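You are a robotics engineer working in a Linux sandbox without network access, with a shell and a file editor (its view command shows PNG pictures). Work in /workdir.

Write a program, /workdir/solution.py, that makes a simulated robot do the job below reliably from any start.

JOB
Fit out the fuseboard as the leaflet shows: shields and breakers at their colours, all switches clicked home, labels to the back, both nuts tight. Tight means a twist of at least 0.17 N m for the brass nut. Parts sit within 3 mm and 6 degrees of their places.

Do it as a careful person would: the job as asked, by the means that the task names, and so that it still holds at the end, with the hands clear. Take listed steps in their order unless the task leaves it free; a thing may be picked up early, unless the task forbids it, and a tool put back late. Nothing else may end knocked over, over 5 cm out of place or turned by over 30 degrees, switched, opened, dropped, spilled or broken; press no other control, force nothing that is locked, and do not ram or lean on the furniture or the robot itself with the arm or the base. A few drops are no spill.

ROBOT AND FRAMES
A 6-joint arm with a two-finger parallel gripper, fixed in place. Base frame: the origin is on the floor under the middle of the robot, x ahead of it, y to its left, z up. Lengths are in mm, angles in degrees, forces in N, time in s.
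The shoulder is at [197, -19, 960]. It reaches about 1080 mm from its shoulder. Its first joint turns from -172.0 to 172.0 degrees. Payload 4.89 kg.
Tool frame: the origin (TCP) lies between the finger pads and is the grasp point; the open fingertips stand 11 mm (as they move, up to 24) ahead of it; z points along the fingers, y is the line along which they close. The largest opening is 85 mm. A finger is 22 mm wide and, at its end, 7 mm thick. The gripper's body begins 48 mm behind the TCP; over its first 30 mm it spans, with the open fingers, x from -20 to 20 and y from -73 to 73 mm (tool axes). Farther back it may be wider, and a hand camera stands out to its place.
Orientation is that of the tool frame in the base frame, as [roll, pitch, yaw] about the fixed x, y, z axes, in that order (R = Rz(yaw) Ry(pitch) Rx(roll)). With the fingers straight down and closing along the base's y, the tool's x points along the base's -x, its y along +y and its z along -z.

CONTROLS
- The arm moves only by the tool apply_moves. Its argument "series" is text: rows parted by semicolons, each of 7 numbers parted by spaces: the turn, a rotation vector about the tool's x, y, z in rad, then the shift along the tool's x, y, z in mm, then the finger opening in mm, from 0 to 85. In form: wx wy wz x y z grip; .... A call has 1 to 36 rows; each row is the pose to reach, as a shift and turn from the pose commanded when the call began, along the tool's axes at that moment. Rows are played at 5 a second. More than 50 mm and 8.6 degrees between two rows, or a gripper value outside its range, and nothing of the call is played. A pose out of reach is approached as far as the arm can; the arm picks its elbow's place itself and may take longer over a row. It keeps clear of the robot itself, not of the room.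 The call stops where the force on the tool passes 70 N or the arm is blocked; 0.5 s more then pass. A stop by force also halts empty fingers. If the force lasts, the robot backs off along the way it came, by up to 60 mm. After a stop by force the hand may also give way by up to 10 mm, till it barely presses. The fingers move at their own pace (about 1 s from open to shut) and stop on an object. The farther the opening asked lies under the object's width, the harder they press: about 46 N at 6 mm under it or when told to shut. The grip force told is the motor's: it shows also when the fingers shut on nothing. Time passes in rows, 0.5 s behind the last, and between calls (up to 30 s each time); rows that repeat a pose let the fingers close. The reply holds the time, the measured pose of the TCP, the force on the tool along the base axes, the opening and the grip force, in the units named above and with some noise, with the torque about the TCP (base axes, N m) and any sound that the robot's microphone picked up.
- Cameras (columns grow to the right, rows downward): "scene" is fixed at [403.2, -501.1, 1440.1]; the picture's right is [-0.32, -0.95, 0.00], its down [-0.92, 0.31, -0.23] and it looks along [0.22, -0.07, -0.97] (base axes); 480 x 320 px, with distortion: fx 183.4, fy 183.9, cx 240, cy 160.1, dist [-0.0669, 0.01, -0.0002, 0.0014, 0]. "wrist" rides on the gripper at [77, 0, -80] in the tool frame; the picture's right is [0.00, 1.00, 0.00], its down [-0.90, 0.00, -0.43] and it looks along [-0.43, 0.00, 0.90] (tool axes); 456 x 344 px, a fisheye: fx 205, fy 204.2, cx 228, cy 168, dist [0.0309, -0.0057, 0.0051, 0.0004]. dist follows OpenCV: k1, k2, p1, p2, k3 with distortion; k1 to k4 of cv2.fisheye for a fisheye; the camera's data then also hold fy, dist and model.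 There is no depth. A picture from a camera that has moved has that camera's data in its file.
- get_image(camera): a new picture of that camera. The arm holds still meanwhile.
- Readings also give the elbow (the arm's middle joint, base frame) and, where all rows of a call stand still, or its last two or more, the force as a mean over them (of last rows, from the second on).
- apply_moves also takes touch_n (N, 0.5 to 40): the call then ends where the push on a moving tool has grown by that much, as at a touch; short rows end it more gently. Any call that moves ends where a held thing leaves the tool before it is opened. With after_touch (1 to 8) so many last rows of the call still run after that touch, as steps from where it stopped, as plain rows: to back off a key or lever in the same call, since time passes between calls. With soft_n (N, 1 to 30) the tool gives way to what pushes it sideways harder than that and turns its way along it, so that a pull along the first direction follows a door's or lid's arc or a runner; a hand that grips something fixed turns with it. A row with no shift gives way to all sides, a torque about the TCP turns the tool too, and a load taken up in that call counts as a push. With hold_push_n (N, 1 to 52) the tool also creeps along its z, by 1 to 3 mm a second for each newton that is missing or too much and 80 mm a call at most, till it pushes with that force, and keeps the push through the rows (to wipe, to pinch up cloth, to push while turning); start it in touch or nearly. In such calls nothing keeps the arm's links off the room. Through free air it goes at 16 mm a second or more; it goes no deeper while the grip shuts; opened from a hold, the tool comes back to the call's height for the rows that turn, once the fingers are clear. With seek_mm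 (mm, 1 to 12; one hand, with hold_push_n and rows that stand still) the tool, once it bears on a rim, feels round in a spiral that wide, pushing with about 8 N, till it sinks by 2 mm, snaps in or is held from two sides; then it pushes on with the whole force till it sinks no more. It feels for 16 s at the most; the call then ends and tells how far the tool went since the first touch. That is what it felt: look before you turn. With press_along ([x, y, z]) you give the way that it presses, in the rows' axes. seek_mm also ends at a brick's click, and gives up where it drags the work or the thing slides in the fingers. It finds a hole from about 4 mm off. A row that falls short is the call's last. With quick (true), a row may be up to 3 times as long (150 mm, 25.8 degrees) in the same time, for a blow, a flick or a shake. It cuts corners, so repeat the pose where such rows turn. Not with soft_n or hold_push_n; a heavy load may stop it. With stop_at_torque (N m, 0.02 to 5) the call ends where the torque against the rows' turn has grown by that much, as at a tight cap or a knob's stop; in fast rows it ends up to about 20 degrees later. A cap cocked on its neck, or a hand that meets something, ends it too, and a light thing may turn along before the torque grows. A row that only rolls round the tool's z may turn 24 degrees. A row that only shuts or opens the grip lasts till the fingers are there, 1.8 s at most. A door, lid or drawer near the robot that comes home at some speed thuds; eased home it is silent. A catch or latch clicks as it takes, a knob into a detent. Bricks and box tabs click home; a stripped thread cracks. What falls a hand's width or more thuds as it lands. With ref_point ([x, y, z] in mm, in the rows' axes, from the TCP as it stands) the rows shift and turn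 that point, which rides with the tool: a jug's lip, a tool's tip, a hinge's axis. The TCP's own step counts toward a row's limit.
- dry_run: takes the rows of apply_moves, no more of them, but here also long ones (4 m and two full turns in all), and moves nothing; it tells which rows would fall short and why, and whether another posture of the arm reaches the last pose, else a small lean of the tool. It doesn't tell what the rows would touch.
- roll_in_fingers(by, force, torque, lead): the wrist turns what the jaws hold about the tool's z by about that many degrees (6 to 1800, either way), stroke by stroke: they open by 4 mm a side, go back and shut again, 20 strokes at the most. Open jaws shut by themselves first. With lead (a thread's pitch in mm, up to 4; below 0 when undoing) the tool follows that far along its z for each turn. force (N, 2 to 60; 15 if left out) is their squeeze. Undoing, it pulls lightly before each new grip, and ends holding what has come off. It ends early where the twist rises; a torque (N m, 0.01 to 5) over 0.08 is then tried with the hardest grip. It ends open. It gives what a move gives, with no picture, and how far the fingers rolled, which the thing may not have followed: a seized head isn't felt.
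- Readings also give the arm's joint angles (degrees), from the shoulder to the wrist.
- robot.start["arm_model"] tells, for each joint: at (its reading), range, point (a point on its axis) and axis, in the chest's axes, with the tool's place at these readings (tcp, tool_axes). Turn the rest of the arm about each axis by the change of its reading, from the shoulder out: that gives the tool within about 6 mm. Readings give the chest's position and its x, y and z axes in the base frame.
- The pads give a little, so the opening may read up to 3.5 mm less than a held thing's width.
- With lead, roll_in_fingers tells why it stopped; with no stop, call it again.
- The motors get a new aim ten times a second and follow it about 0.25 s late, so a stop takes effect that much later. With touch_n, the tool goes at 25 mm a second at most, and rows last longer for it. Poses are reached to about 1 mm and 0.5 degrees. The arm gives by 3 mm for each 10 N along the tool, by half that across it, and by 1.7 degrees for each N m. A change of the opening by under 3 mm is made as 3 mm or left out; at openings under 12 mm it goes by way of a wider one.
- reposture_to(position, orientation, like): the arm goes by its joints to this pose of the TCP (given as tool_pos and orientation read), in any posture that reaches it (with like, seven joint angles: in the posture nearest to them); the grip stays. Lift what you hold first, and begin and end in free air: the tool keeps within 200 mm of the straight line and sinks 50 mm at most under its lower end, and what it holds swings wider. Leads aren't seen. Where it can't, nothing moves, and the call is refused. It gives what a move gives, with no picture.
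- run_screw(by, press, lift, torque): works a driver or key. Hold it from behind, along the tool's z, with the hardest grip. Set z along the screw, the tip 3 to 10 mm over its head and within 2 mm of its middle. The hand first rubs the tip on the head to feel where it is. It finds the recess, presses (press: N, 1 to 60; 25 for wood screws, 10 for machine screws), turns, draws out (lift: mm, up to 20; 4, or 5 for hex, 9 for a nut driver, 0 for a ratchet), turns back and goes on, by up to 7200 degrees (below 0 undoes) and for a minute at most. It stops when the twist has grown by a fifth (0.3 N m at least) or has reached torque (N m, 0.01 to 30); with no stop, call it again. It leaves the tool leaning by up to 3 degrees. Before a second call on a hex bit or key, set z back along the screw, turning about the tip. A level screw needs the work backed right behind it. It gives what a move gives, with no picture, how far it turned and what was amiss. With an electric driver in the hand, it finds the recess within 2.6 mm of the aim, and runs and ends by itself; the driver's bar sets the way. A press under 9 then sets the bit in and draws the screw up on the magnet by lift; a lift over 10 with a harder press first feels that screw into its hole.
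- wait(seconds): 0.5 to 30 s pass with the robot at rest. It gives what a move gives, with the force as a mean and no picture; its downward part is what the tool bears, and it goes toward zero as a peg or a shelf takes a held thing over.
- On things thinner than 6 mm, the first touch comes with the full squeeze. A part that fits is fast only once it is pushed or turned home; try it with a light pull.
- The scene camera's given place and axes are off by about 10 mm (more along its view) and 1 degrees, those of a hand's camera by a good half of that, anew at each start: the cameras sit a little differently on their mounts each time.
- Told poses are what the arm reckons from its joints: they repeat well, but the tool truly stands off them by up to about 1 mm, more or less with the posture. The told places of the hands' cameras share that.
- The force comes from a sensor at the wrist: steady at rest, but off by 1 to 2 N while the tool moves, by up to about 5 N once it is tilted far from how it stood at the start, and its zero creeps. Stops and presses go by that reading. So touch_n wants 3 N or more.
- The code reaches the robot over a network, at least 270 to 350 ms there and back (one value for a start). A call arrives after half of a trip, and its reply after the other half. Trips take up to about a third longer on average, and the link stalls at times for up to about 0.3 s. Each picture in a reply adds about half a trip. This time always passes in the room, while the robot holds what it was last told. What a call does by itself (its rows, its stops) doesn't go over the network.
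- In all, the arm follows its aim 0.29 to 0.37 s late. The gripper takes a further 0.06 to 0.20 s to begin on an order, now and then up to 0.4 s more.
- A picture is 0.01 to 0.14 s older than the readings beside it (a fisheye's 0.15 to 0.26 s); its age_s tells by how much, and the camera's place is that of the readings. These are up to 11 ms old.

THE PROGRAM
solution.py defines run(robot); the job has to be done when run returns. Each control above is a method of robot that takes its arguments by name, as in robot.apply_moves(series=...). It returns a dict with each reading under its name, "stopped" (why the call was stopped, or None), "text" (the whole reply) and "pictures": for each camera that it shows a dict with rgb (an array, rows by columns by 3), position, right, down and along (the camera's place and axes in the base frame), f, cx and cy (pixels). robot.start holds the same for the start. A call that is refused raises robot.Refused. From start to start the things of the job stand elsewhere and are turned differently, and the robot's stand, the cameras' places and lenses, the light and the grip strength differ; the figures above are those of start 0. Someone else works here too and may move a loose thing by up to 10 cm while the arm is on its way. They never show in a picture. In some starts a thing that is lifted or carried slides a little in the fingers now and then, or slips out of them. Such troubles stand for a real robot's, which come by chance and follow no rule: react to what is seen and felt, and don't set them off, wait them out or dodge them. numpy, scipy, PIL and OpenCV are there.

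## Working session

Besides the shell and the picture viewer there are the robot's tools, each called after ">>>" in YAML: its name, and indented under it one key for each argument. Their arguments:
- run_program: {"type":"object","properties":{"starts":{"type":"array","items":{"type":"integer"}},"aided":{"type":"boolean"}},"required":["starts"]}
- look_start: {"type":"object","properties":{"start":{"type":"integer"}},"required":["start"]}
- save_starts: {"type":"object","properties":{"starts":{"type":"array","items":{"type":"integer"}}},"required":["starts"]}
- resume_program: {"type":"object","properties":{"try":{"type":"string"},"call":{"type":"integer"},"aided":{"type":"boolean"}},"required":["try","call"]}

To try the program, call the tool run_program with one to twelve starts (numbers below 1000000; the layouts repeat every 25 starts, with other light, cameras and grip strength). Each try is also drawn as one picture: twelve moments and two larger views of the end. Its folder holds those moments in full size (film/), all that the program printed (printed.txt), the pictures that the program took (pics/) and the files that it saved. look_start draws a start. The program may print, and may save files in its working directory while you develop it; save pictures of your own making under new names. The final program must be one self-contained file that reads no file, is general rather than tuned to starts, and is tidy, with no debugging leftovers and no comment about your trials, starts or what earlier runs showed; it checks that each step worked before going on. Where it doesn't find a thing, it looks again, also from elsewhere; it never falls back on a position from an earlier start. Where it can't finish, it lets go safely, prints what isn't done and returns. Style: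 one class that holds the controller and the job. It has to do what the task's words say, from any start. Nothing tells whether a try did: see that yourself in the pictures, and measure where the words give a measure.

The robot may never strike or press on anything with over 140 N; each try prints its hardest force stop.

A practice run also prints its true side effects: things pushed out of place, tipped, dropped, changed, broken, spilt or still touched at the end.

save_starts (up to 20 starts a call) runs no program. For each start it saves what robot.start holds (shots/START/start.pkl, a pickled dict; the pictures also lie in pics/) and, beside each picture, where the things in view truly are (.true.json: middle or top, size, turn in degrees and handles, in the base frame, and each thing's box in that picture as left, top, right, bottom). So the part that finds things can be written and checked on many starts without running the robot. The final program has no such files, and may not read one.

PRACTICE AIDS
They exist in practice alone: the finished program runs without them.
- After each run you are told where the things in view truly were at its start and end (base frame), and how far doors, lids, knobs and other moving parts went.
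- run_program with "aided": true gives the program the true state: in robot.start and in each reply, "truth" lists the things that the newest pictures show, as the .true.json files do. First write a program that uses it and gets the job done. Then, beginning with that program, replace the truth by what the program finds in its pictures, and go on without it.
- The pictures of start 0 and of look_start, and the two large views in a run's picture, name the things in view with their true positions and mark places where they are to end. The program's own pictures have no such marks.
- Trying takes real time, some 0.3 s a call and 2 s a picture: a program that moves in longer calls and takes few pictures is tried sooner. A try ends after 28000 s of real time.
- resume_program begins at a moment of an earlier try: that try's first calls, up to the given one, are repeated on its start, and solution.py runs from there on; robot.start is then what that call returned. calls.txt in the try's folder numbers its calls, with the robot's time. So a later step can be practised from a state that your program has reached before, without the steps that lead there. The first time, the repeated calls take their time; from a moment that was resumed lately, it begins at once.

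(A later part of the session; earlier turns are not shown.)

```bash
cd /workdir/dev; cat p2_shapes.py p3_vision.py
```

```text
# ----------------------------------------------------------------------------------------- shapes

COLOURS = ('green', 'red', 'yellow', 'blue', 'orange', 'white')
MATERIALS = COLOURS + ('dark', 'brass', 'grey', 'brown', 'label')
POCKETS = -98.0 + 30 * np.arange(6)
MAIN_POCKET, STUD, SWATCH_ROW = 93.0, 148.0, -56.3
BOARD_TOP, POCKET_FLOOR, BOSS_TOP, STUD_TOP, TABLE = 40.0, 35.0, 49.3, 72.7, -12.0
RACKS, RACK_TOP = ((286.0, -143.5), (286.0, -23.5)), 26.0
HOLDER, HOLDER_TOP = (-325.0, 31.0), 18.0
CORNERS = np.array(list(itertools.product((-1, 1), repeat=3)))


def box(x, y, z):
    """Centre and half size of a box given by its ranges; one number is a range about zero."""
    low, high = np.array([(-r, r) if np.isscalar(r) else r for r in (x, y, z)], float).T
    return np.r_[(low + high) / 2, (high - low) / 2]


def around(middle, half):
    return middle - half, middle + half


def edge(a, b, facing, also_facing, spacing, rounded=False):
    """Samples of an edge: place, direction, the normals on its two sides, whether it only shows
    as the outline of a round surface, and the length that a sample stands for."""
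    count = int(np.ceil(norm(b - a) / spacing))
    places = a + (0.05 + 0.9 * (np.arange(count)[:, None] + 0.5) / count) * (b - a)
    return np.c_[places, np.tile(np.r_[(b - a) / norm(b - a), facing, also_facing, rounded, norm(b - a) / count], (count, 1))]


def box_edges(solid, spacing, footed=True):
    found = []
    for k, s, t in itertools.product(range(3), (-1, 1), (-1, 1)):
        one, other, along = s * EYE[k - 1], t * EYE[k - 2], solid[3:] * EYE[k]
        if footed or one[2] + other[2] >= 0 and min(one[2], other[2]) >= 0:
            middle = solid[:3] + solid[3:] * (one + other)
            found.append(edge(middle - along, middle + along, one, other, spacing))
    return np.vstack(found)


def frame_edges(x, y, z, spacing):
    """The four sides of a level rectangle that faces up."""
    flat = box(x, y, (z, z))
    corners = flat[:3] + flat[3:] * np.array([(-1, -1, 0), (1, -1, 0), (1, 1, 0), (-1, 1, 0)])
    return np.vstack([edge(corners[k - 1], corners[k], UP, UP, spacing) for k in range(4)])


def spokes(count, offset=0.0):
    angle = (np.arange(count) + offset) * 2 * np.pi / count
    return np.c_[np.cos(angle), np.sin(angle), 0 * angle]


def ring_edges(centre, radius, count, facing=UP, walled=True):
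    out, face = spokes(count), np.tile(facing, (count, 1))
    return np.c_[centre + radius * out, np.cross(UP, out), face, out if walled else face,
                 np.tile((0, 2 * np.pi * radius / count), (count, 1))]


def tube_edges(x, radius, low, high, spacing):
    return np.vstack([edge(radius * out + (x, 0, low), radius * out + (x, 0, high), before, after, spacing, True)
                      for out, before, after in zip(spokes(36), spokes(36, -0.5), spokes(36, 0.5))])


def inside(points, solid, margin=0.0):
    return (abs(points - solid[:3]) <= solid[3:] + margin).all(-1)


def box_skin(solid, material, spacing):
    """Samples of a box's faces: place, normal, area and material."""
    found = []
    for k, side in itertools.product(range(3), (-1, 1)):
        counts = np.where(np.arange(3) == k, 1, np.ceil(2 * solid[3:] / spacing)).astype(int)
        grid = (np.indices(counts).reshape(3, -1).T + 0.5) / counts * 2 - 1 + side * EYE[k]
        area = 4 * solid[3:].prod() / solid[3 + k] / len(grid)
        rest = np.r_[side * EYE[k], area, MATERIALS.index(material)]
        found.append(np.c_[solid[:3] + grid * solid[3:], np.tile(rest, (len(grid), 1))])
    return np.vstack(found)


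def shape_of(kind, pieces, marks=(), paints=(), **more):
    """A shape made of boxes, each given with its material and the spacing of its samples."""
    boxes = np.array([solid for solid, _, _ in pieces])
    skin = np.vstack([box_skin(*piece) for piece in pieces])
    edges = np.vstack([box_edges(solid, min(spacing, 8)) for solid, _, spacing in pieces] + list(marks))
    for solid in boxes:
        skin = skin[~inside(skin[:, :3] + 0.1 * skin[:, 3:6], solid)]
        edges = edges[~inside(edges[:, :3] + 0.1 * (edges[:, 6:9] + edges[:, 9:12]), solid, 0.01)]
    for region, material in paints:
        skin[inside(skin[:, :3], region), 7] = MATERIALS.index(material)
    return Record(kind=kind, boxes=boxes, skin=skin, edges=edges, material=pieces[0][1], **more)


STANDING = [EYE]
ON_SIDE = [turn('y', 90), turn('y', -90)]
ON_END = [turn('x', 90), turn('x', -90)]


def shield_shape(index):
    slots = [frame_edges(5.5 - index / 2, around(y, 1.7), 7, 6) for y in (-16, 16)]
    return shape_of('shield', [(box(13, 29, 7), COLOURS[index], 6)], slots, stances=STANDING + ON_SIDE[:1], turns=180)


def switch_shape(kind, body, material, toggle, blades, label_from, colour, weight):
    """A breaker or the main switch: a body with a toggle and a label on top and two blades below."""
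    width, top = body[3], body[2] + body[5]
    pieces = [(body, material, 7), (toggle, colour, 5)]
    pieces += [(box(blades[0], around(y, 1.4), (blades[1], body[2] - body[5])), 'brass', 5) for y in (-16, 16)]
    label = edge(np.array([-width, label_from, top]), np.array([width, label_from, top]), UP, UP, 6)
    shape = shape_of(kind, pieces, [label], [(box(width, (label_from, 26), around(top, 0.1)), colour)],
                     stances=STANDING + ON_SIDE + ON_END, turns=360)
    shape.skin[shape.skin[:, 7] != MATERIALS.index(material), 6] *= weight
    return shape


def nut_shape():
    def band(radius, z, count, area, facing=None, material='brass'):
        normals = spokes(count) if facing is None else np.tile(facing, (count, 1))
        return np.c_[radius * spokes(count) + z * UP, normals, np.tile((area, MATERIALS.index(material)), (count, 1))]

    skin = [band(12.3, z, 16, 26) for z in (-3.5, 2, 7.5)] + [band(8, -8.5, 10, 22), band(1.5, -10.5, 3, 30, -UP, 'dark')]
    skin += [band(radius, 10.5, count, 19, UP) for radius, count in ((2.5, 3), (6.5, 8), (10.3, 14))]
    skin += [band(6, -10.5, 8, 20, -UP), band(10.3, -6.2, 14, 19, -UP)]
    edges = [ring_edges(10.3 * UP, 12.3, 20), ring_edges(-6.2 * UP, 12.3, 20, -UP), tube_edges(0, 12.3, -5, 9, 4),
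             ring_edges(-10.5 * UP, 8, 14, -UP), tube_edges(0, 8, -10, -7, 4)]
    return Record(kind='nut', boxes=np.array([box(12.3, 12.3, (-6.2, 10.5)), box(8, 8, (-10.5, -6.2))]),
                  skin=np.vstack(skin), edges=np.vstack(edges), material='brass',
                  stances=STANDING + ON_SIDE + [FINGERS_DOWN], turns=180)


def cover_shape():
    bars = [box(165, (28.7, 49), 6), box(165, (-49, -28.7), 6), box((115, 165), 28.7, 6), box((-165, -115), 28.7, 6)]
    shape = shape_of('cover', [(bar, 'brown', 14) for bar in bars], stances=STANDING, turns=180)
    holes = [ring_edges((x, 0, 6), 4, 8, walled=False) for x in (-STUD, STUD)]
    shape.edges = np.vstack([box_edges(box(165, 49, 6), 10), frame_edges(115, 28.7, 6, 9)] + holes)
    return shape


def board_shape():
    body = box(165.2, (-73.6, 50.4), (0, BOARD_TOP))
    edges = [frame_edges(165.2, (-73.6, 50.4), BOARD_TOP, 10),
             frame_edges(around(MAIN_POCKET, 19.6), 26.3, BOARD_TOP, 9)]
    for index, x in enumerate(POCKETS):
        edges += [frame_edges(around(x, 13.5), 29.4, BOARD_TOP, 10),
                  frame_edges(around(x, 12.6), around(SWATCH_ROW, 5.6), BOARD_TOP, 6.5)]
        edges += [frame_edges(around(x, 5.5 - index / 2), around(y, 1.6), POCKET_FLOOR, 6) for y in (-16, 16)]
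    edges += [frame_edges(around(MAIN_POCKET, 7.5), around(y, 1.6), POCKET_FLOOR, 6) for y in (-16, 16)]
    boxes = [box(165.2, (-73.6, 50.4), (0, POCKET_FLOOR)), box(165.2, (-73.6, -29.6), (0, BOARD_TOP)),
             box(165.2, (29.6, 50.4), (0, BOARD_TOP))]
    for x in (-STUD, STUD):
        edges += [ring_edges((x, 0, BOSS_TOP), 11, 12), tube_edges(x, 3, BOSS_TOP + 2, STUD_TOP - 2, 4)]
        boxes += [box(around(x, 3), 3, (BOSS_TOP, STUD_TOP)), box(around(x, 11), 11, (BOARD_TOP, BOSS_TOP)),
                  box(around(0.94 * x, 26), 30, (0, BOARD_TOP))]
    return Record(kind='board', boxes=np.array(boxes), edges=np.vstack(edges), body=body)


def tray_shape():
    """The mat that everything stands on, with the two racks and the main switch's holder."""
    stands = [box(around(x, 78.2), around(y, 30), (0, RACK_TOP)) for x, y in RACKS]
    stands.append(box(around(HOLDER[0], 27.2), around(HOLDER[1], 32.5), (0, HOLDER_TOP)))
    edges = [box_edges(stand, 9, footed=False) for stand in stands] + [frame_edges(374.8, (-237.6, 100), 0, 12)]
    edges += [frame_edges(around(x + dx, 7.4), around(y, 20.8), RACK_TOP, 9) for x, y in RACKS for dx in (-60, 0, 60)]
    stops = [box(around(x, 18), around(y, 18), (0, 14)) for x in (-162, 162) for y in (-70, 47)]
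    return Record(kind='tray', boxes=np.array([box(380, (-243, 105), (TABLE, 0))] + stands + stops),
                  edges=np.vstack(edges))


SHIELDS = [shield_shape(index) for index in range(6)]
BREAKER = switch_shape('breaker', box(12, 26, (-9.8, 25.5)), 'dark', box(7, (-17.3, -9.3), (25.5, 33.5)),
                       (4, -33.3), 1.7, 'label', 2.0)
MAIN = switch_shape('main', box(18.7, 26, (-22, 28)), 'grey', box(14, (-16.3, -9.2), (28, 36)), (7, -36), 2.2,
                    'red', 3.0)
NUT, COVER, BOARD, TRAY = nut_shape(), cover_shape(), board_shape(), tray_shape()
FIXED = np.vstack([BOARD.boxes, TRAY.boxes])


def finger_boxes(gap, widest=None):
    """Boxes round the two fingers in the tool frame, for one opening or for a range of them."""
    widest = widest or gap
    near, far, tip, base = gap / 2, widest / 2, fingertip(gap), fingertip(widest)
    one = np.array([box(11, (near, far + 7.5), (base - 38, tip)), box(8, (near, far + 13.5), (base - 38, tip - 7)),
                    box(14, (near, far + 32), (base - 57, tip - 38)), box(20, (near, far + 42), (-60, tip - 54))])
    return np.vstack([one, one * (1, -1, 1, 1, 1, 1)])


PALM = np.array([box(20, 73, (-78, -48)), box(38, 70, (-100, -78)), box(40, 42, (-160, -100)),
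                 box(48, 48, (-300, -160))])
CAMERA_CASE = np.array([box((58, 100), 24, (-120, -70)), box((35, 85), 18, (-135, -95))])


def placed(T, boxes):
    """Boxes at a pose, each as a row of its centre, half size and three axes."""
    centres = apply(T, boxes[..., :3])
    axes = np.broadcast_to(np.swapaxes(T[..., None, :3, :3], -1, -2), centres.shape + (3,))
    return np.concatenate([centres, np.broadcast_to(boxes[..., 3:], centres.shape),
                           axes.reshape(centres.shape[:-1] + (9,))], -1)


def blocks_of(things):
    return np.vstack([np.zeros((0, 15))] + [placed(thing.pose, thing.shape.boxes) for thing in things])


def corners_of(blocks):
    axes = blocks[..., 6:].reshape(blocks.shape[:-1] + (3, 3))
    return blocks[..., None, :3] + (CORNERS * blocks[..., None, 3:6]) @ axes


# --------------------------------------------------------------------------------------- pictures

def view_of(picture, correction, gap):
    """A picture of the hand camera, with the camera's told pose corrected by its calibration."""
    axes = Rotation.from_matrix(np.array([picture['right'], picture['down'], picture['along']]).T).as_matrix()
    told = pose(axes, picture['position'])
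    tool = told @ inv(CAMERA_MOUNT)
    return Record(rgb=picture['rgb'].astype(np.float32), told=told, camera=told @ correction, tool=tool,
                  hand=placed(tool, np.vstack([finger_boxes(gap), PALM[:2]])), lens=np.r_[picture['dist'][::-1], 1],
                  focal=np.array([picture['f'], picture['fy']]), centre=np.array([picture['cx'], picture['cy']]))


def pixels_of(view, seen):
    """The pixels of points given in the camera's frame."""
    off_axis = np.hypot(seen[..., 0], seen[..., 1]) + 1e-6
    angle = np.arctan2(off_axis, seen[..., 2])
    scale = angle * np.polyval(view.lens.astype(seen.dtype), angle * angle) / off_axis
    return seen[..., :2] * scale[..., None] * view.focal.astype(seen.dtype) + view.centre.astype(seen.dtype)


def project(view, points):
    return pixels_of(view, apply(inv(view.camera), points))


def in_picture(view, pixels, border=3):
    height, width = view.rgb.shape[:2]
    offset = pixels - view.centre
    return (dot(offset, offset) < (width / 2 - 5 - border) ** 2) & (abs(pixels[..., 1] - height / 2) < height / 2 - border)


def rays_of(view, pixels):
    """Unit directions in the base frame through pixels."""
    plane = (pixels - view.centre) / view.focal
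    radius, angles = norm(plane, axis=-1, keepdims=True) + 1e-9, np.linspace(0, 1.5, 200)
    angle = np.interp(radius, angles * np.polyval(view.lens, angles ** 2), angles)
    return np.concatenate([plane / radius * np.sin(angle), np.cos(angle)], -1) @ view.camera[:3, :3].T


def sample(image, pixels):
    """An image's values at a table of pixels."""
    return cv2.remap(image, pixels.astype(np.float32), None, cv2.INTER_LINEAR, borderMode=cv2.BORDER_REPLICATE)


def reach_of(origin, rays, blocks, grown=0.0):
    """How far rays from one point go until they enter each block; infinite where they miss it."""
    axes = blocks[:, 6:].reshape(-1, 3, 3)
    middle, half = axes @ (blocks[:, :3] - origin)[..., None], np.maximum(blocks[:, 3:6, None] + grown, 0.3)
    slowness = 1 / ((axes @ rays.T).astype(np.float32) + 1e-9)
    middle, spread = middle.astype(np.float32) * slowness, half.astype(np.float32) * abs(slowness)
    near, far = (middle - spread).max(1), (middle + spread).min(1)
    return np.where((far > near) & (near > 0), near, np.inf)


def unhidden(view, points, blocks):
    """Which points neither the hand nor any of the blocks hides from the camera."""
    eye = view.camera[:3, 3]
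    distance = norm(points - eye, axis=1)
    rays = (points - eye) / distance[:, None]
    free = reach_of(eye, rays, view.hand, 1.0).min(0)
    return np.minimum(free, reach_of(eye, rays, blocks, -0.7).min(0, initial=np.inf)) > distance - 1


def colours_at(view, points, blocks=np.zeros((0, 15))):
    """The colours of those points that the view shows."""
    pixels = project(view, points)
    return sample(view.rgb, pixels[None])[0][in_picture(view, pixels) & unhidden(view, points, blocks)]


# ------------------------------------------------------------------------------- fitting by edges

def match_edges(view, T, shape, blocks, span):
    """The visible edge samples of a shape, each with the nearest strong edge of the picture across it."""
    edges, eye = shape.edges, apply(inv(T), view.camera[:3, 3])
    towards = eye - edges[:, :3]
    towards /= norm(towards, axis=1, keepdims=True)
    one, other = dot(towards, edges[:, 6:9]), dot(towards, edges[:, 9:12])
    edges = edges[np.where(edges[:, 12] > 0, one * other < 0, np.maximum(one, other) > 0.15)]
    points = apply(T, edges[:, :3])
    pixels = project(view, points)
    along = project(view, apply(T, edges[:, :3] + edges[:, 3:6])) - pixels
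    length = norm(along, axis=1)
    solid = blocks if shape is NUT else np.vstack([blocks, placed(T, shape.boxes)])
    keep = in_picture(view, pixels) & (length > 0.3) & unhidden(view, points, solid)
    if not keep.any():
        return None
    pixels, along = pixels[keep], along[keep] / length[keep, None]
    across, steps = along[:, ::-1] * (1, -1), np.arange(-span - 1.5, span + 1.6, 0.5)
    lines = pixels[:, None] + steps[:, None] * across[:, None]
    profile = sum(sample(view.rgb, lines + side * along[:, None]) for side in (-1, 0, 1)) / 3
    slope = 2 * norm(gaussian_filter1d(profile, 1.2, axis=1, order=1, mode='nearest'), axis=2)
    before, here, after = slope[:, :-2], slope[:, 1:-1], slope[:, 2:]
    peaks = np.where((here > before) & (here >= after), here, 0)
    best = np.arange(len(pixels)), (np.sqrt(peaks) * np.exp(-(steps[1:-1] / span) ** 2)).argmax(1)
    bend = np.minimum(before[best] - 2 * here[best] + after[best], -1e-6)
    offset = steps[1:-1][best[1]] + np.clip((before[best] - after[best]) / bend, -1, 1) / 4
    return Record(view=view, points=edges[keep, :3], pixels=pixels + offset[:, None] * across, across=across,
                  offset=offset, weight=np.clip(10 * peaks[best] / (profile.mean((1, 2)) + 30) - 0.15, 0, 1))


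def misfit(match, seen):
    """How far a match's samples lie off their edges, for one or several poses in the camera's frame."""
    return dot(pixels_of(match.view, apply(seen, match.points)) - match.pixels, match.across)


def robust_step(residuals, weights, drift, spread, span):
    """A Gauss-Newton step from residuals at a point (first row) and at small steps off it."""
    slopes, step = (residuals[1:] - residuals[0]) / NUDGE, np.zeros(len(drift))
    for _ in range(5):
        trust = slopes * weights / (1 + ((residuals[0] + step @ slopes) / (0.25 * span)) ** 2)
        step = -np.linalg.solve(trust @ slopes.T + np.diag(1 / spread ** 2), trust @ residuals[0] + drift / spread ** 2)
    return step


NUDGE = 0.01
NUDGES = twist(np.vstack([np.zeros(6), NUDGE * np.eye(6)]))


def fit_edges(views, T, shape, blocks, spans, spread=(5,) * 6, frame=np.eye(4)):
    """A pose refined on the edges in some views, and the share of its edges that the views bear out.
    The spread tells how far it is expected to move along and about the axes of a frame on the shape."""
    first, share, nudges = T @ frame, 0.0, frame @ NUDGES @ inv(frame)
    for span in spans:
        matches = [m for m in (match_edges(view, T, shape, blocks, span) for view in views) if m]
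        if not matches:
            break
        residuals = np.hstack([misfit(m, inv(m.view.camera) @ T @ nudges) for m in matches])
        weights = np.hstack([m.weight for m in matches])
        share = np.mean(np.sqrt(weights) * np.exp(-residuals[0] ** 2 / 2))
        step = robust_step(residuals, weights, untwist(inv(first) @ T @ frame), np.array(spread, float), span)
        T = T @ frame @ twist(step) @ inv(frame)
    return T, share


def calibrate(views, board, correction, spans):
    """The board's pose and the camera's correction that together fit views from several sides."""
    still = np.repeat(NUDGES[:1], 6, 0)
    board_nudges, camera_nudges = np.vstack([NUDGES, still]), np.vstack([NUDGES[:1], still, NUDGES[1:]])
    spread = np.array([5, 5, 5, 0.002, 0.002, 2, 5, 5, 5, 1, 1, 1])
    for span in spans:
        matches = [m for m in (match_edges(view, board, BOARD, blocks_of([]), span) for view in views) if m]
        residuals = np.hstack([misfit(m, inv(m.view.camera @ camera_nudges) @ board @ board_nudges) for m in matches])
        step = robust_step(residuals, np.hstack([m.weight for m in matches]), np.zeros(12), spread, span)
        board, correction = board @ twist(step[:6]), correction @ twist(step[6:])
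        for view in views:
            view.camera = view.told @ correction
    return board, correction, np.mean(abs(residuals[0]) < 1)


# ------------------------------------------------------------------------------- finding the board

SWATCHES = np.c_[POCKETS, np.full(6, SWATCH_ROW), np.full(6, BOARD_TOP)]
PLAIN_TOP = np.array([(x, y, BOARD_TOP) for x in range(-150, 151, 20) for y in (-40, 40)])
BESIDE_BOARD = np.array([(x, y, 0) for x in range(-180, 181, 20) for y in (-105, -160)]
                        + [(x, y, 0) for x in (-200, 200) for y in range(-80, 81, 20)])


def blobs_of(strength, levels):
    """The weighted middles of the patches where a map passes one of some levels."""
    found, (rows, columns) = [], np.indices(strength.shape)
    for cut in levels:
        count, labels = cv2.connectedComponents((strength > cut).astype(np.uint8))
        x, y, mass = (np.bincount(labels.ravel(), (v * (strength - cut)).ravel(), count) for v in (columns, rows, 1))
        middles = [np.array([x[k], y[k]]) / mass[k] for k in range(1, count) if mass[k] > 0.15]
        found += [middle for middle in middles if all(norm(middle - other) > 2 for other in found)]
    return found


def spot_board(view):
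    """The board's pose from its row of swatches in one view, checked on its edges; or None."""
    r, g, b = np.moveaxis(view.rgb / (view.rgb.max(-1, keepdims=True) + 30), -1, 0)
    greens, blues = blobs_of(g - np.maximum(r, b), (0.12, 0.04)), blobs_of(b - (r + g) / 2, (0.22, 0.1))
    best = (0.5, None)
    for pair in itertools.product(greens, blues):
        rays = rays_of(view, np.array(pair))
        green, blue = rays / -rays[:, 2:]
        drop = (POCKETS[3] - POCKETS[0]) / (norm(blue - green) + 1e-6)
        if rays[:, 2].max() > -0.3 or not 100 < drop < 600:
            continue
        board = pose(turn('z', heading_of(blue - green)), view.camera[:3, 3] + drop * green) @ shift(*-SWATCHES[0])
        _, red, yellow, _, orange, _ = sample(view.rgb, project(view, apply(board, SWATCHES))[None])[0]
        if red[0] < 1.25 * red[1] or yellow[1] < 1.15 * yellow[2] or orange[0] < 1.15 * orange[2]:
            continue
        top, mat = (colours_at(view, apply(board, points)).mean(1) for points in (PLAIN_TOP, BESIDE_BOARD))
        if min(len(top), len(mat)) > 8 and np.percentile(top, 20) > 1.1 * np.percentile(mat, 65):
            board, share = fit_edges([view], board, BOARD, blocks_of([]), (4, 3, 2, 2), (8, 8, 8, 0.5, 0.5, 2))
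            best = max(best, (share, board), key=lambda option: option[0])
    return best[1]


def rough_calibration(sightings):
    """The board's pose and the camera's correction that agree best with its poses in single views."""
    marks = np.array([(x, y, BOARD_TOP) for x in (-100, 100) for y in (-56, 30)])

    def unpack(x):
        return level(sightings[0][1]) @ twist(np.r_[x[:3], 0, 0, x[3]]), twist(x[4:])

    def residuals(x):
        board, correction = unpack(x)
        errors = [pixels_of(view, apply(inv(view.told @ correction) @ board, marks)) - project(view, apply(seen, marks))
                  for view, seen in sightings]
        return np.r_[np.ravel(errors), x[4:7] / 12, x[7:]]

    return unpack(least_squares(residuals, np.zeros(10), loss='soft_l1').x)
```

```bash
cd /workdir/dev; cat p4_search.py
```

```text
# ------------------------------------------------------------------------------- finding the parts

MAT = np.array([(x, y, 0) for x in range(-360, 361, 20) for y in range(-225, 91, 20)])
SURE, LIKELY = 0.72, 0.6
ANY_HUE = (-999, 999, 1)
# Each look of a material: what lies behind it, then hue, saturation and brightness against the mat
# as lowest value, highest value and the softness of those limits.
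LOOKS = {
    'green': [('any', (100, 155, 10), (0.2, 2, 0.08), (0.3, 9, 0.1))],
    'red': [('any', (-15, 10.5, 4), (0.36, 2, 0.08), (0.55, 9, 0.1))],
    'yellow': [('any', (40.5, 66, 2.5), (0.3, 2, 0.04), (0.85, 9, 0.1)), ('mat', (38, 66, 3), (0.2, 2, 0.05), (0.8, 9, 0.1))],
    'blue': [('any', (200, 240, 8), (0.24, 2, 0.08), (0.4, 9, 0.1))],
    'orange': [('any', (11, 28, 2.5), (0.32, 2, 0.06), (1.08, 9, 0.12)), ('mat', (11, 31, 3), (0.45, 2, 0.2), (0.8, 9, 0.1))],
    'white': [('any', ANY_HUE, (-1, 0.14, 0.04), (1.15, 9, 0.15))],
    'dark': [('any', ANY_HUE, (-1, 0.14, 0.05), (-1, 0.72, 0.2)), ('any', (19, 330, 5), (-1, 2, 1), (-1, 0.6, 0.15)),
             ('mat', ANY_HUE, (-1, 2, 1), (-1, 0.62, 0.2)), ('stand', ANY_HUE, (-1, 0.42, 0.1), (-1, 0.85, 0.15))],
    'brass': [('any', (37.5, 58, 2), (0.4, 2, 0.08), (0.5, 9, 0.1)), ('mat', (34, 58, 3), (0.2, 2, 0.08), (0.45, 9, 0.1))],
    'grey': [('any', ANY_HUE, (-1, 0.14, 0.05), (1.0, 9, 0.3)), ('table', ANY_HUE, (-1, 0.16, 0.05), (0.6, 9, 0.15)),
             ('stand', ANY_HUE, (-1, 0.14, 0.05), (0.7, 9, 0.15))],
    'brown': [('any', (14, 29.5, 2.5), (0.27, 2, 0.06), (0.2, 1.2, 0.1))],
}


def depth_of(view, blocks):
    """The distance to the nearest block at each pixel."""
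    depth = np.full(view.rays.shape[:2], np.inf, np.float32)
    corners = corners_of(blocks)
    outlines = project(view, np.concatenate([corners, (corners + corners[:, [1, 3, 0, 2, 5, 7, 4, 6]]) / 2], 1))
    for block, outline in zip(blocks, outlines):
        (left, top), (right, bottom) = np.maximum(outline.min(0) - 6, 0), np.maximum(outline.max(0) + 7, 0)
        patch = np.s_[int(top):int(bottom), int(left):int(right)]
        rays = view.rays[patch]
        reach = reach_of(view.camera[:3, 3], rays.reshape(-1, 3), block[None]).reshape(rays.shape[:2])
        depth[patch] = np.minimum(depth[patch], reach)
    return depth


def prepare(view, board, grey):
    """Work out what the fixed things hide in a view, and its colours against the mat's grey.
    The grey of an earlier view serves where this one shows too little of the mat."""
    pixels = np.dstack(np.indices(view.rgb.shape[:2])[::-1])
    view.rays = rays_of(view, pixels).astype(np.float32)
    fixed = placed(board, np.vstack([BOARD.boxes, TRAY.boxes[1:]]))
    view.blind = ~in_picture(view, pixels) | np.isfinite(depth_of(view, view.hand + np.r_[0, 0, 0, 1, 1, 1, [0] * 9]))
    view.depth = depth_of(view, fixed)
    stand, over_mat = np.isfinite(view.depth), np.isfinite(depth_of(view, placed(board, box(373, (-236, 98), (-1, 0))[None])))
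    view.behind = {'stand': stand, 'mat': over_mat & ~stand, 'table': ~over_mat & ~stand}
    mat = colours_at(view, apply(board, MAT), fixed) + 5
    if grey is not None:
        balanced = mat / grey
        mat = mat[np.ptp(balanced, axis=1) < 0.13 * balanced.max(1)]
    elif len(mat):
        mat = mat[mat[:, 2] / mat[:, 0] > np.percentile(mat[:, 2] / mat[:, 0], 55)]
    view.grey = np.median(mat[mat[:, 1] >= np.percentile(mat[:, 1], 40)], 0) if len(mat) > 12 else grey
    hue, saturation, value = cv2.split(cv2.cvtColor(cv2.GaussianBlur((view.rgb + 5) / view.grey.astype(np.float32),
                                                                     (0, 0), 0.6), cv2.COLOR_RGB2HSV))
    view.features, view.maps = ((hue + 30) % 360 - 30, saturation, value), {}
    return view


def material_map(view, material):
    """From -1 to 1, how well each pixel suits a material."""
    if material not in view.maps:
        if material == 'label':
            fits = [material_map(view, colour) for colour in COLOURS]
        else:
            fits = []
            for behind, *limits in LOOKS[material]:
                fit = np.min([np.minimum(x - low, high - x) / soft for x, (low, high, soft) in zip(view.features, limits)], 0)
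                fits.append(fit if behind == 'any' else np.where(view.behind[behind], fit, -1))
        view.maps[material] = np.clip(np.max(fits, 0), -1, 1).astype(np.float32)
    return view.maps[material]


def edge_maps(view):
    """For six directions, how much each pixel looks like an edge that runs that way."""
    if 'edges' not in view.maps:
        tone = cv2.GaussianBlur(np.log(view.rgb + 30), (0, 0), 0.9)
        dx, dy = (cv2.Sobel(tone, -1, *order, scale=0.125) for order in ((1, 0), (0, 1)))
        xx, xy, yy = (cv2.transform(a * b, np.full((1, 3), 1 / 3)) for a, b in ((dx, dx), (dx, dy), (dy, dy)))
        across = [np.sqrt(abs(float(s * s) * xx - float(2 * s * c) * xy + float(c * c) * yy)) for c, s, _ in spokes(12)[:6]]
        ridges = [np.tanh(np.maximum(across[k] - across[k - 3] - 0.004, 0) / 0.035) for k in range(6)]
        view.maps['edges'] = [cv2.GaussianBlur(m, (0, 0), 1.0) - 0.7 * cv2.blur(m, (15, 15)) for m in ridges]
    return view.maps['edges']


def evidence_for(view, shape, others):
    """The edge maps and those of a shape's materials, one under the other, without what other things
    account for."""
    used, layer = np.unique(shape.skin[:, 7].astype(int), return_inverse=True)
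    theirs = depth_of(view, others)
    taken = cv2.dilate((theirs < view.depth).astype(np.uint8), np.ones((3, 3), np.uint8)) > 0
    maps = [np.where(taken, np.minimum(m, 0), m) for m in (material_map(view, MATERIALS[k]) for k in used)]
    depth = np.where(view.blind, 0, np.minimum(np.minimum(view.depth, theirs), 1e4)).astype(np.float32)
    main = np.maximum(maps[list(used).index(MATERIALS.index(shape.material))], np.minimum(np.max(maps, 0), 0.4))
    return Record(view=view, maps=np.vstack(edge_maps(view) + maps), depth=depth, layer=6 + layer, main=main)


def sight(clue, seen, eyes, shape, places):
    """Pixels and distances of a shape's samples for a stack of poses, and how much each one counts."""
    points = apply(seen, places)
    distance = np.sqrt(np.einsum('ijk,ijk->ij', points, points))
    pixels = np.clip(pixels_of(clue.view, points), 0, np.float32(clue.depth.shape[::-1]) - 1)
    weight = (cv2.remap(clue.depth, pixels, None, cv2.INTER_NEAREST) > distance - 3) * (200 / np.maximum(distance, 130)) ** 2
    body, outer = np.float32(shape.boxes[0]), ~inside(places, shape.boxes[0], 0.1)
    if outer.any() and shape is not COVER:
        slowness = 1 / (eyes[:, None] - places[outer] + 1e-6)
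        middle, spread = (body[:3] - places[outer]) * slowness, body[3:] * abs(slowness)
        near = np.maximum.reduce(np.moveaxis(middle - spread, -1, 0).copy())
        weight[:, outer] *= (near < 0) | (near > np.minimum.reduce(np.moveaxis(middle + spread, -1, 0).copy()))
    return pixels, distance, weight


def tally(clues, poses, shape, every=1):
    """For each pose: how much of the area seen suits the shape's materials, that area, how much of
    the edge length seen lies on edges, and that length."""
    skin, edges = np.float32(shape.skin[::every]), np.float32(shape.edges[::every])
    sums = np.zeros((4, len(poses)))
    for clue in clues:
        seen, height = np.float32(inv(clue.view.camera) @ poses), len(clue.depth)
        eyes = -(seen[:, None, :3, 3] @ seen[:, :3, :3])[:, 0]
        pixels, distance, weight = sight(clue, seen, eyes, shape, skin[:, :3])
        area = weight * skin[:, 6] * np.maximum(eyes @ skin[:, 3:6].T - dot(skin[:, :3], skin[:, 3:6]), 0) / distance
        pixels[..., 1] += height * clue.layer[::every]
        sums[:2] += dot(area, sample(clue.maps, pixels)), area.sum(1)

        pixels, distance, weight = sight(clue, seen, eyes, shape, edges[:, :3])
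        one, other = (eyes @ edges[:, k:k + 3].T - dot(edges[:, :3], edges[:, k:k + 3]) for k in (6, 9))
        dx, dy = np.moveaxis(pixels_of(clue.view, apply(seen, edges[:, :3] + edges[:, 3:6])) - pixels, -1, 0)
        shows = np.where(edges[:, 12] > 0, one * other < 0, np.maximum(one, other) > 0.1 * distance)
        length = weight * shows * edges[:, 13] * np.minimum(np.hypot(dx, dy) * distance / 200, 1)
        pixels[..., 1] += height * (np.rint(np.arctan2(dy, dx) * (6 / np.pi)) % 6)
        sums[2:] += dot(length, sample(clue.maps, pixels)), length.sum(1)
    return every * sums


def climb(score, poses, steps, axes=range(6), arm=25.0):
    """Move each pose uphill on a score, in shrinking steps along and about its own axes."""
    probes, best = np.eye(6)[list(axes)] * np.r_[1, 1, 1, [57.3 / arm] * 3], score(poses)
    for step in steps:
        tried = poses[:, None] @ twist(step * np.vstack([probes, -probes]))
        values = score(tried.reshape(-1, 4, 4)).reshape(len(poses), -1)
        plus, minus = np.split(values, 2, 1)
        bend = np.maximum(2 * best[:, None] - plus - minus, abs(plus - minus).max(1, keepdims=True) / 3 + 1e-6)
        joint = poses @ twist(step * np.clip((plus - minus) / (2 * bend), -1, 1) @ probes)
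        tried = np.concatenate([poses[:, None], joint[:, None], tried], 1)
        values = np.c_[best, score(joint), values]
        poses, best = tried[np.arange(len(poses)), values.argmax(1)], values.max(1)
    return poses, best


def seeds_for(clues, points, count):
    """The points, well apart, at which most views show a shape's main material."""
    total, weight = np.full(len(points), -0.5), np.full(len(points), 0.5)
    for clue in clues:
        blurred = cv2.GaussianBlur(clue.main, (0, 0), 3) - 0.5 * (cv2.blur(clue.main, (71, 71)) + 1)
        distance = norm(points - clue.view.camera[:3, 3], axis=1)
        column, row = np.clip(project(clue.view, points).round().astype(int), 0, np.array(blurred.shape[::-1]) - 1).T
        seen = (clue.depth[row, column] > distance) * (250 / np.maximum(distance, 200)) ** 2
        total, weight = total + seen * blurred[row, column], weight + seen
    rating, seeds = total / weight, []
    while len(seeds) < count and rating.max(initial=-1) > -0.1:
        seeds.append(points[rating.argmax()])
        rating[norm((points - seeds[-1]) * (1, 1, 0.6), axis=1) < 20] = -1
    return seeds


def nearest_views(views, point, count):
    """The views that show a point best."""
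    showing = [view for view in views if in_picture(view, project(view, point), 12)
               and not view.blind[tuple(project(view, point)[::-1].astype(int))]]
    return sorted(showing, key=lambda view: norm(view.camera[:3, 3] - point))[:count]


def sunk(board, poses, shape):
    """How far poses put a shape's body into the table or the fixed things."""
    body = shape.boxes[0]
    points = apply(inv(board) @ poses, body[:3] + body[3:] * np.vstack([CORNERS, EYE, -EYE]) * (0.8 if shape is NUT else 1))
    depth = (FIXED[:, 3:] - abs(points[:, :, None] - FIXED[:, :3])).min(-1).max(-1)
    return np.maximum(np.maximum(depth, TABLE - points[..., 2]).max(1) - 2, 0)


def best_of(poses, values, count, mm):
    """The best poses that differ from each other by some distance or a like turn."""
    chosen, values = [], values.copy()
    while len(chosen) < count and np.isfinite(values.max()):
        chosen.append(poses[values.argmax()])
        values[norm((poses - chosen[-1])[:, :3] * (20, 20, 20, 1), axis=(1, 2)) < mm] = -np.inf
    return np.array(chosen)


def merit_of(clues, board, shape, poses, every=1):
    """How well the pictures bear out each of some poses of a shape."""
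    suited, area, edged, length = tally(clues, poses, shape, every)
    return suited + 14 * (edged - 0.28 * length) - (0.04 * area + 40) * sunk(board, poses, shape)


def judge(clues, board, shape, blocks, T, **freedom):
    """A thing at a pose that is refined on its edges, with its marks of quality."""
    T, share = fit_edges([clue.view for clue in clues], T, shape, blocks, (3, 2.5, 2, 1.5, 1.5), **freedom)
    suited, area, edged, length = tally(clues, T[None], shape)[:, 0]
    quality = (suited / (area + 100) + 2 * edged / (length + 20) + share) / 3 - sunk(board, T[None], shape)[0] / 30
    return Record(shape=shape, pose=T, quality=quality, share=share, area=area,
                  merit=merit_of(clues, board, shape, T[None])[0])


def locate(clues, board, shape, blocks, starts, rough=True):
    """The best fit of a shape that can be reached from some starting poses."""
    score, sparse = (partial(merit_of, clues, board, shape, every=every) for every in (1, 1 if shape is NUT else 3))
    arm = min(norm(shape.boxes[0, 3:]), 90)
    values = np.concatenate([sparse(starts[k:k + 1000]) for k in range(0, len(starts), 1000)])
    for keep, steps in ((30, (7, 5)), (12, (4, 4, 3)), (6, (2.5, 2)))[0 if rough else 1:]:
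        starts, values = climb(sparse, best_of(starts, values, keep, 2 * steps[0]), steps, arm=arm)
    starts = best_of(starts, values, 3, 5)
    if shape.kind in ('breaker', 'main', 'nut'):
        middle = shift(*shape.boxes[0, :3])
        starts = np.vstack([starts, starts[0] @ middle @ twist(180 * np.eye(6)[3:]) @ inv(middle)])
    options = [judge(clues, board, shape, blocks, T) for T in best_of(*climb(score, starts, (2, 1.5, 1), arm=arm), 3, 4)]
    return max(options, key=lambda option: option.merit)


def follow(views, board, shape, others, T):
    """A thing found again at or near a pose."""
    clues = [evidence_for(view, shape, blocks_of(others)) for view in views]
    solid = np.vstack([placed(board, FIXED), blocks_of(others)])
    near = T @ twist(np.vstack([np.zeros(6), 9 * np.eye(6), -9 * np.eye(6)]))
    options = judge(clues, board, shape, solid, T), locate(clues, board, shape, solid, near, rough=False)
    return max(options, key=lambda option: option.merit + 0.03 * abs(option.merit) * (option is options[0]))


def follow_in_hand(view, board, shape, others, T):
    """A held thing found again. One view tells little of its distance, so that is kept unless the
    thing has clearly slid, which it can only in the plane of the pads."""
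    clues, solid, hold = [evidence_for(view, shape, blocks_of(others))], blocks_of(others), inv(T) @ view.tool
    x, _, z = apply(inv(view.tool), T[:3, 3]) - CAMERA_MOUNT[:3, 3]
    sight_line = pose(hold[:3, :3] @ turn('y', np.degrees(np.arctan2(x, z))))
    spread = (0.02, 0.3, 0.02, 0.3, 0.1, 0.2) if shape is COVER else (0.5, 0.3, 0.04, 0.05, 0.15, 0.1)
    kept = judge(clues, board, shape, solid, T, spread=spread, frame=sight_line)
    slides = twist([(x, 0, z, 0, tilt, 0) for x in (-6, 0, 6) for z in (-6, 0, 6, 12) for tilt in (-16, -8, 0, 8, 16)])
    tools, values = climb(lambda tools: merit_of(clues, board, shape, tools @ inv(hold)), view.tool @ slides, (3, 2, 1), (0, 2, 4))
    slid = max((judge(clues, board, shape, solid, start, spread=(3, 0.5, 3, 0.1, 3, 0.1), frame=hold)
                for start in [T] + list(best_of(tools, values, 3, 3) @ inv(hold))), key=lambda option: option.quality)
    kept.slid, slid.slid = False, True
    kept.other = slid
    return slid if slid.quality > kept.quality + 0.08 else kept


def settle(views, T, shape, blocks):
    """A pose refined in some views, and set level if that suits them about as well."""
    T, share = fit_edges(views, T, shape, blocks, (2, 1.5, 1.5), (2, 2, 2, 1, 1, 1))
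    k = abs(T[2, :3]).argmax()
    tipped = np.cross(np.sign(T[2, k]) * T[:3, k], UP)
    if norm(tipped) > 0.14 or shape is NUT and k != 2:
        return T
    flat = pose(Rotation.from_rotvec(np.arcsin(norm(tipped)) * tipped / (norm(tipped) + 1e-9)).as_matrix() @ T[:3, :3], T[:3, 3])
    flat, flat_share = fit_edges(views, flat, shape, blocks, (2, 1.5, 1.5), (2, 2, 2, 1e-3, 1e-3, 1), pose(flat[:3, :3].T))
    return flat if flat_share > share - 0.04 else T


def label_of(views, breaker, others):
    """How well a breaker's label and toggle suit each colour, summed over the area seen."""
    skin = BREAKER.skin[BREAKER.skin[:, 7] == MATERIALS.index('label')]
    points, normals = apply(breaker.pose, skin[:, :3]), skin[:, 3:6] @ breaker.pose[:3, :3].T
    total = np.zeros(len(COLOURS))
    for view in views:
        towards, pixels = view.camera[:3, 3] - points, project(view, points)
        distance = norm(towards, axis=1)
        shown = in_picture(view, pixels) & unhidden(view, points, blocks_of(others + [breaker]))
        weight = shown * np.maximum(dot(towards, normals) / distance - 0.2, 0) * (200 / distance) ** 2
        total += [weight @ (sample(material_map(view, colour), pixels[None])[0] + 1) for colour in COLOURS]
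    return total


def stances_at(point, shape):
    """Poses of a shape in all its stances and headings, with its body's middle at or near a point."""
    headings = turn('z', np.arange(0, shape.turns, 20)[:, None])
    rotations = np.vstack([headings @ stance for stance in shape.stances])
    offsets = np.vstack([np.zeros(3), 0.4 * norm(shape.boxes[0, 3:]) * spokes(6)])
    return (pose(rotations[:, None], point + offsets) @ shift(*-shape.boxes[0, :3])).reshape(-1, 4, 4)


def search(views, board, shape, others, points, likely, count):
    """Up to so many things of a shape, best first: at one of some likely poses or with their bodies
    near some of the points."""
    found, tries, likely = [], 4 * count + 6, list(likely)
    while tries > 0 and sum(thing.quality > SURE for thing in found) < count:
        blocks = blocks_of(others + [thing for thing in found if thing.quality > LIKELY])
        clues = {id(view): evidence_for(view, shape, blocks) for view in views}
        solid = np.vstack([placed(board, FIXED), blocks])
        seeds = [] if likely else seeds_for(clues.values(), points, tries)
        tries = tries if likely else len(seeds)
        while likely or seeds:
            if likely:
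                starts = likely.pop(0)
                seed = starts[:, :3, 3].mean(0)
            else:
                seed, tries = seeds.pop(0), tries - 1
                starts, points = stances_at(seed, shape), points[norm((points - seed) * (1, 1, 0.6), axis=1) > 16]
            near = [clues[id(view)] for view in nearest_views(views, seed, 5)]
            if len(near) > 1:
                found.append(locate(near, board, shape, solid, starts))
                if found[-1].quality > LIKELY:
                    break
    return sorted((thing for thing in found if thing.quality > LIKELY), key=lambda thing: -thing.quality)[:count]
```

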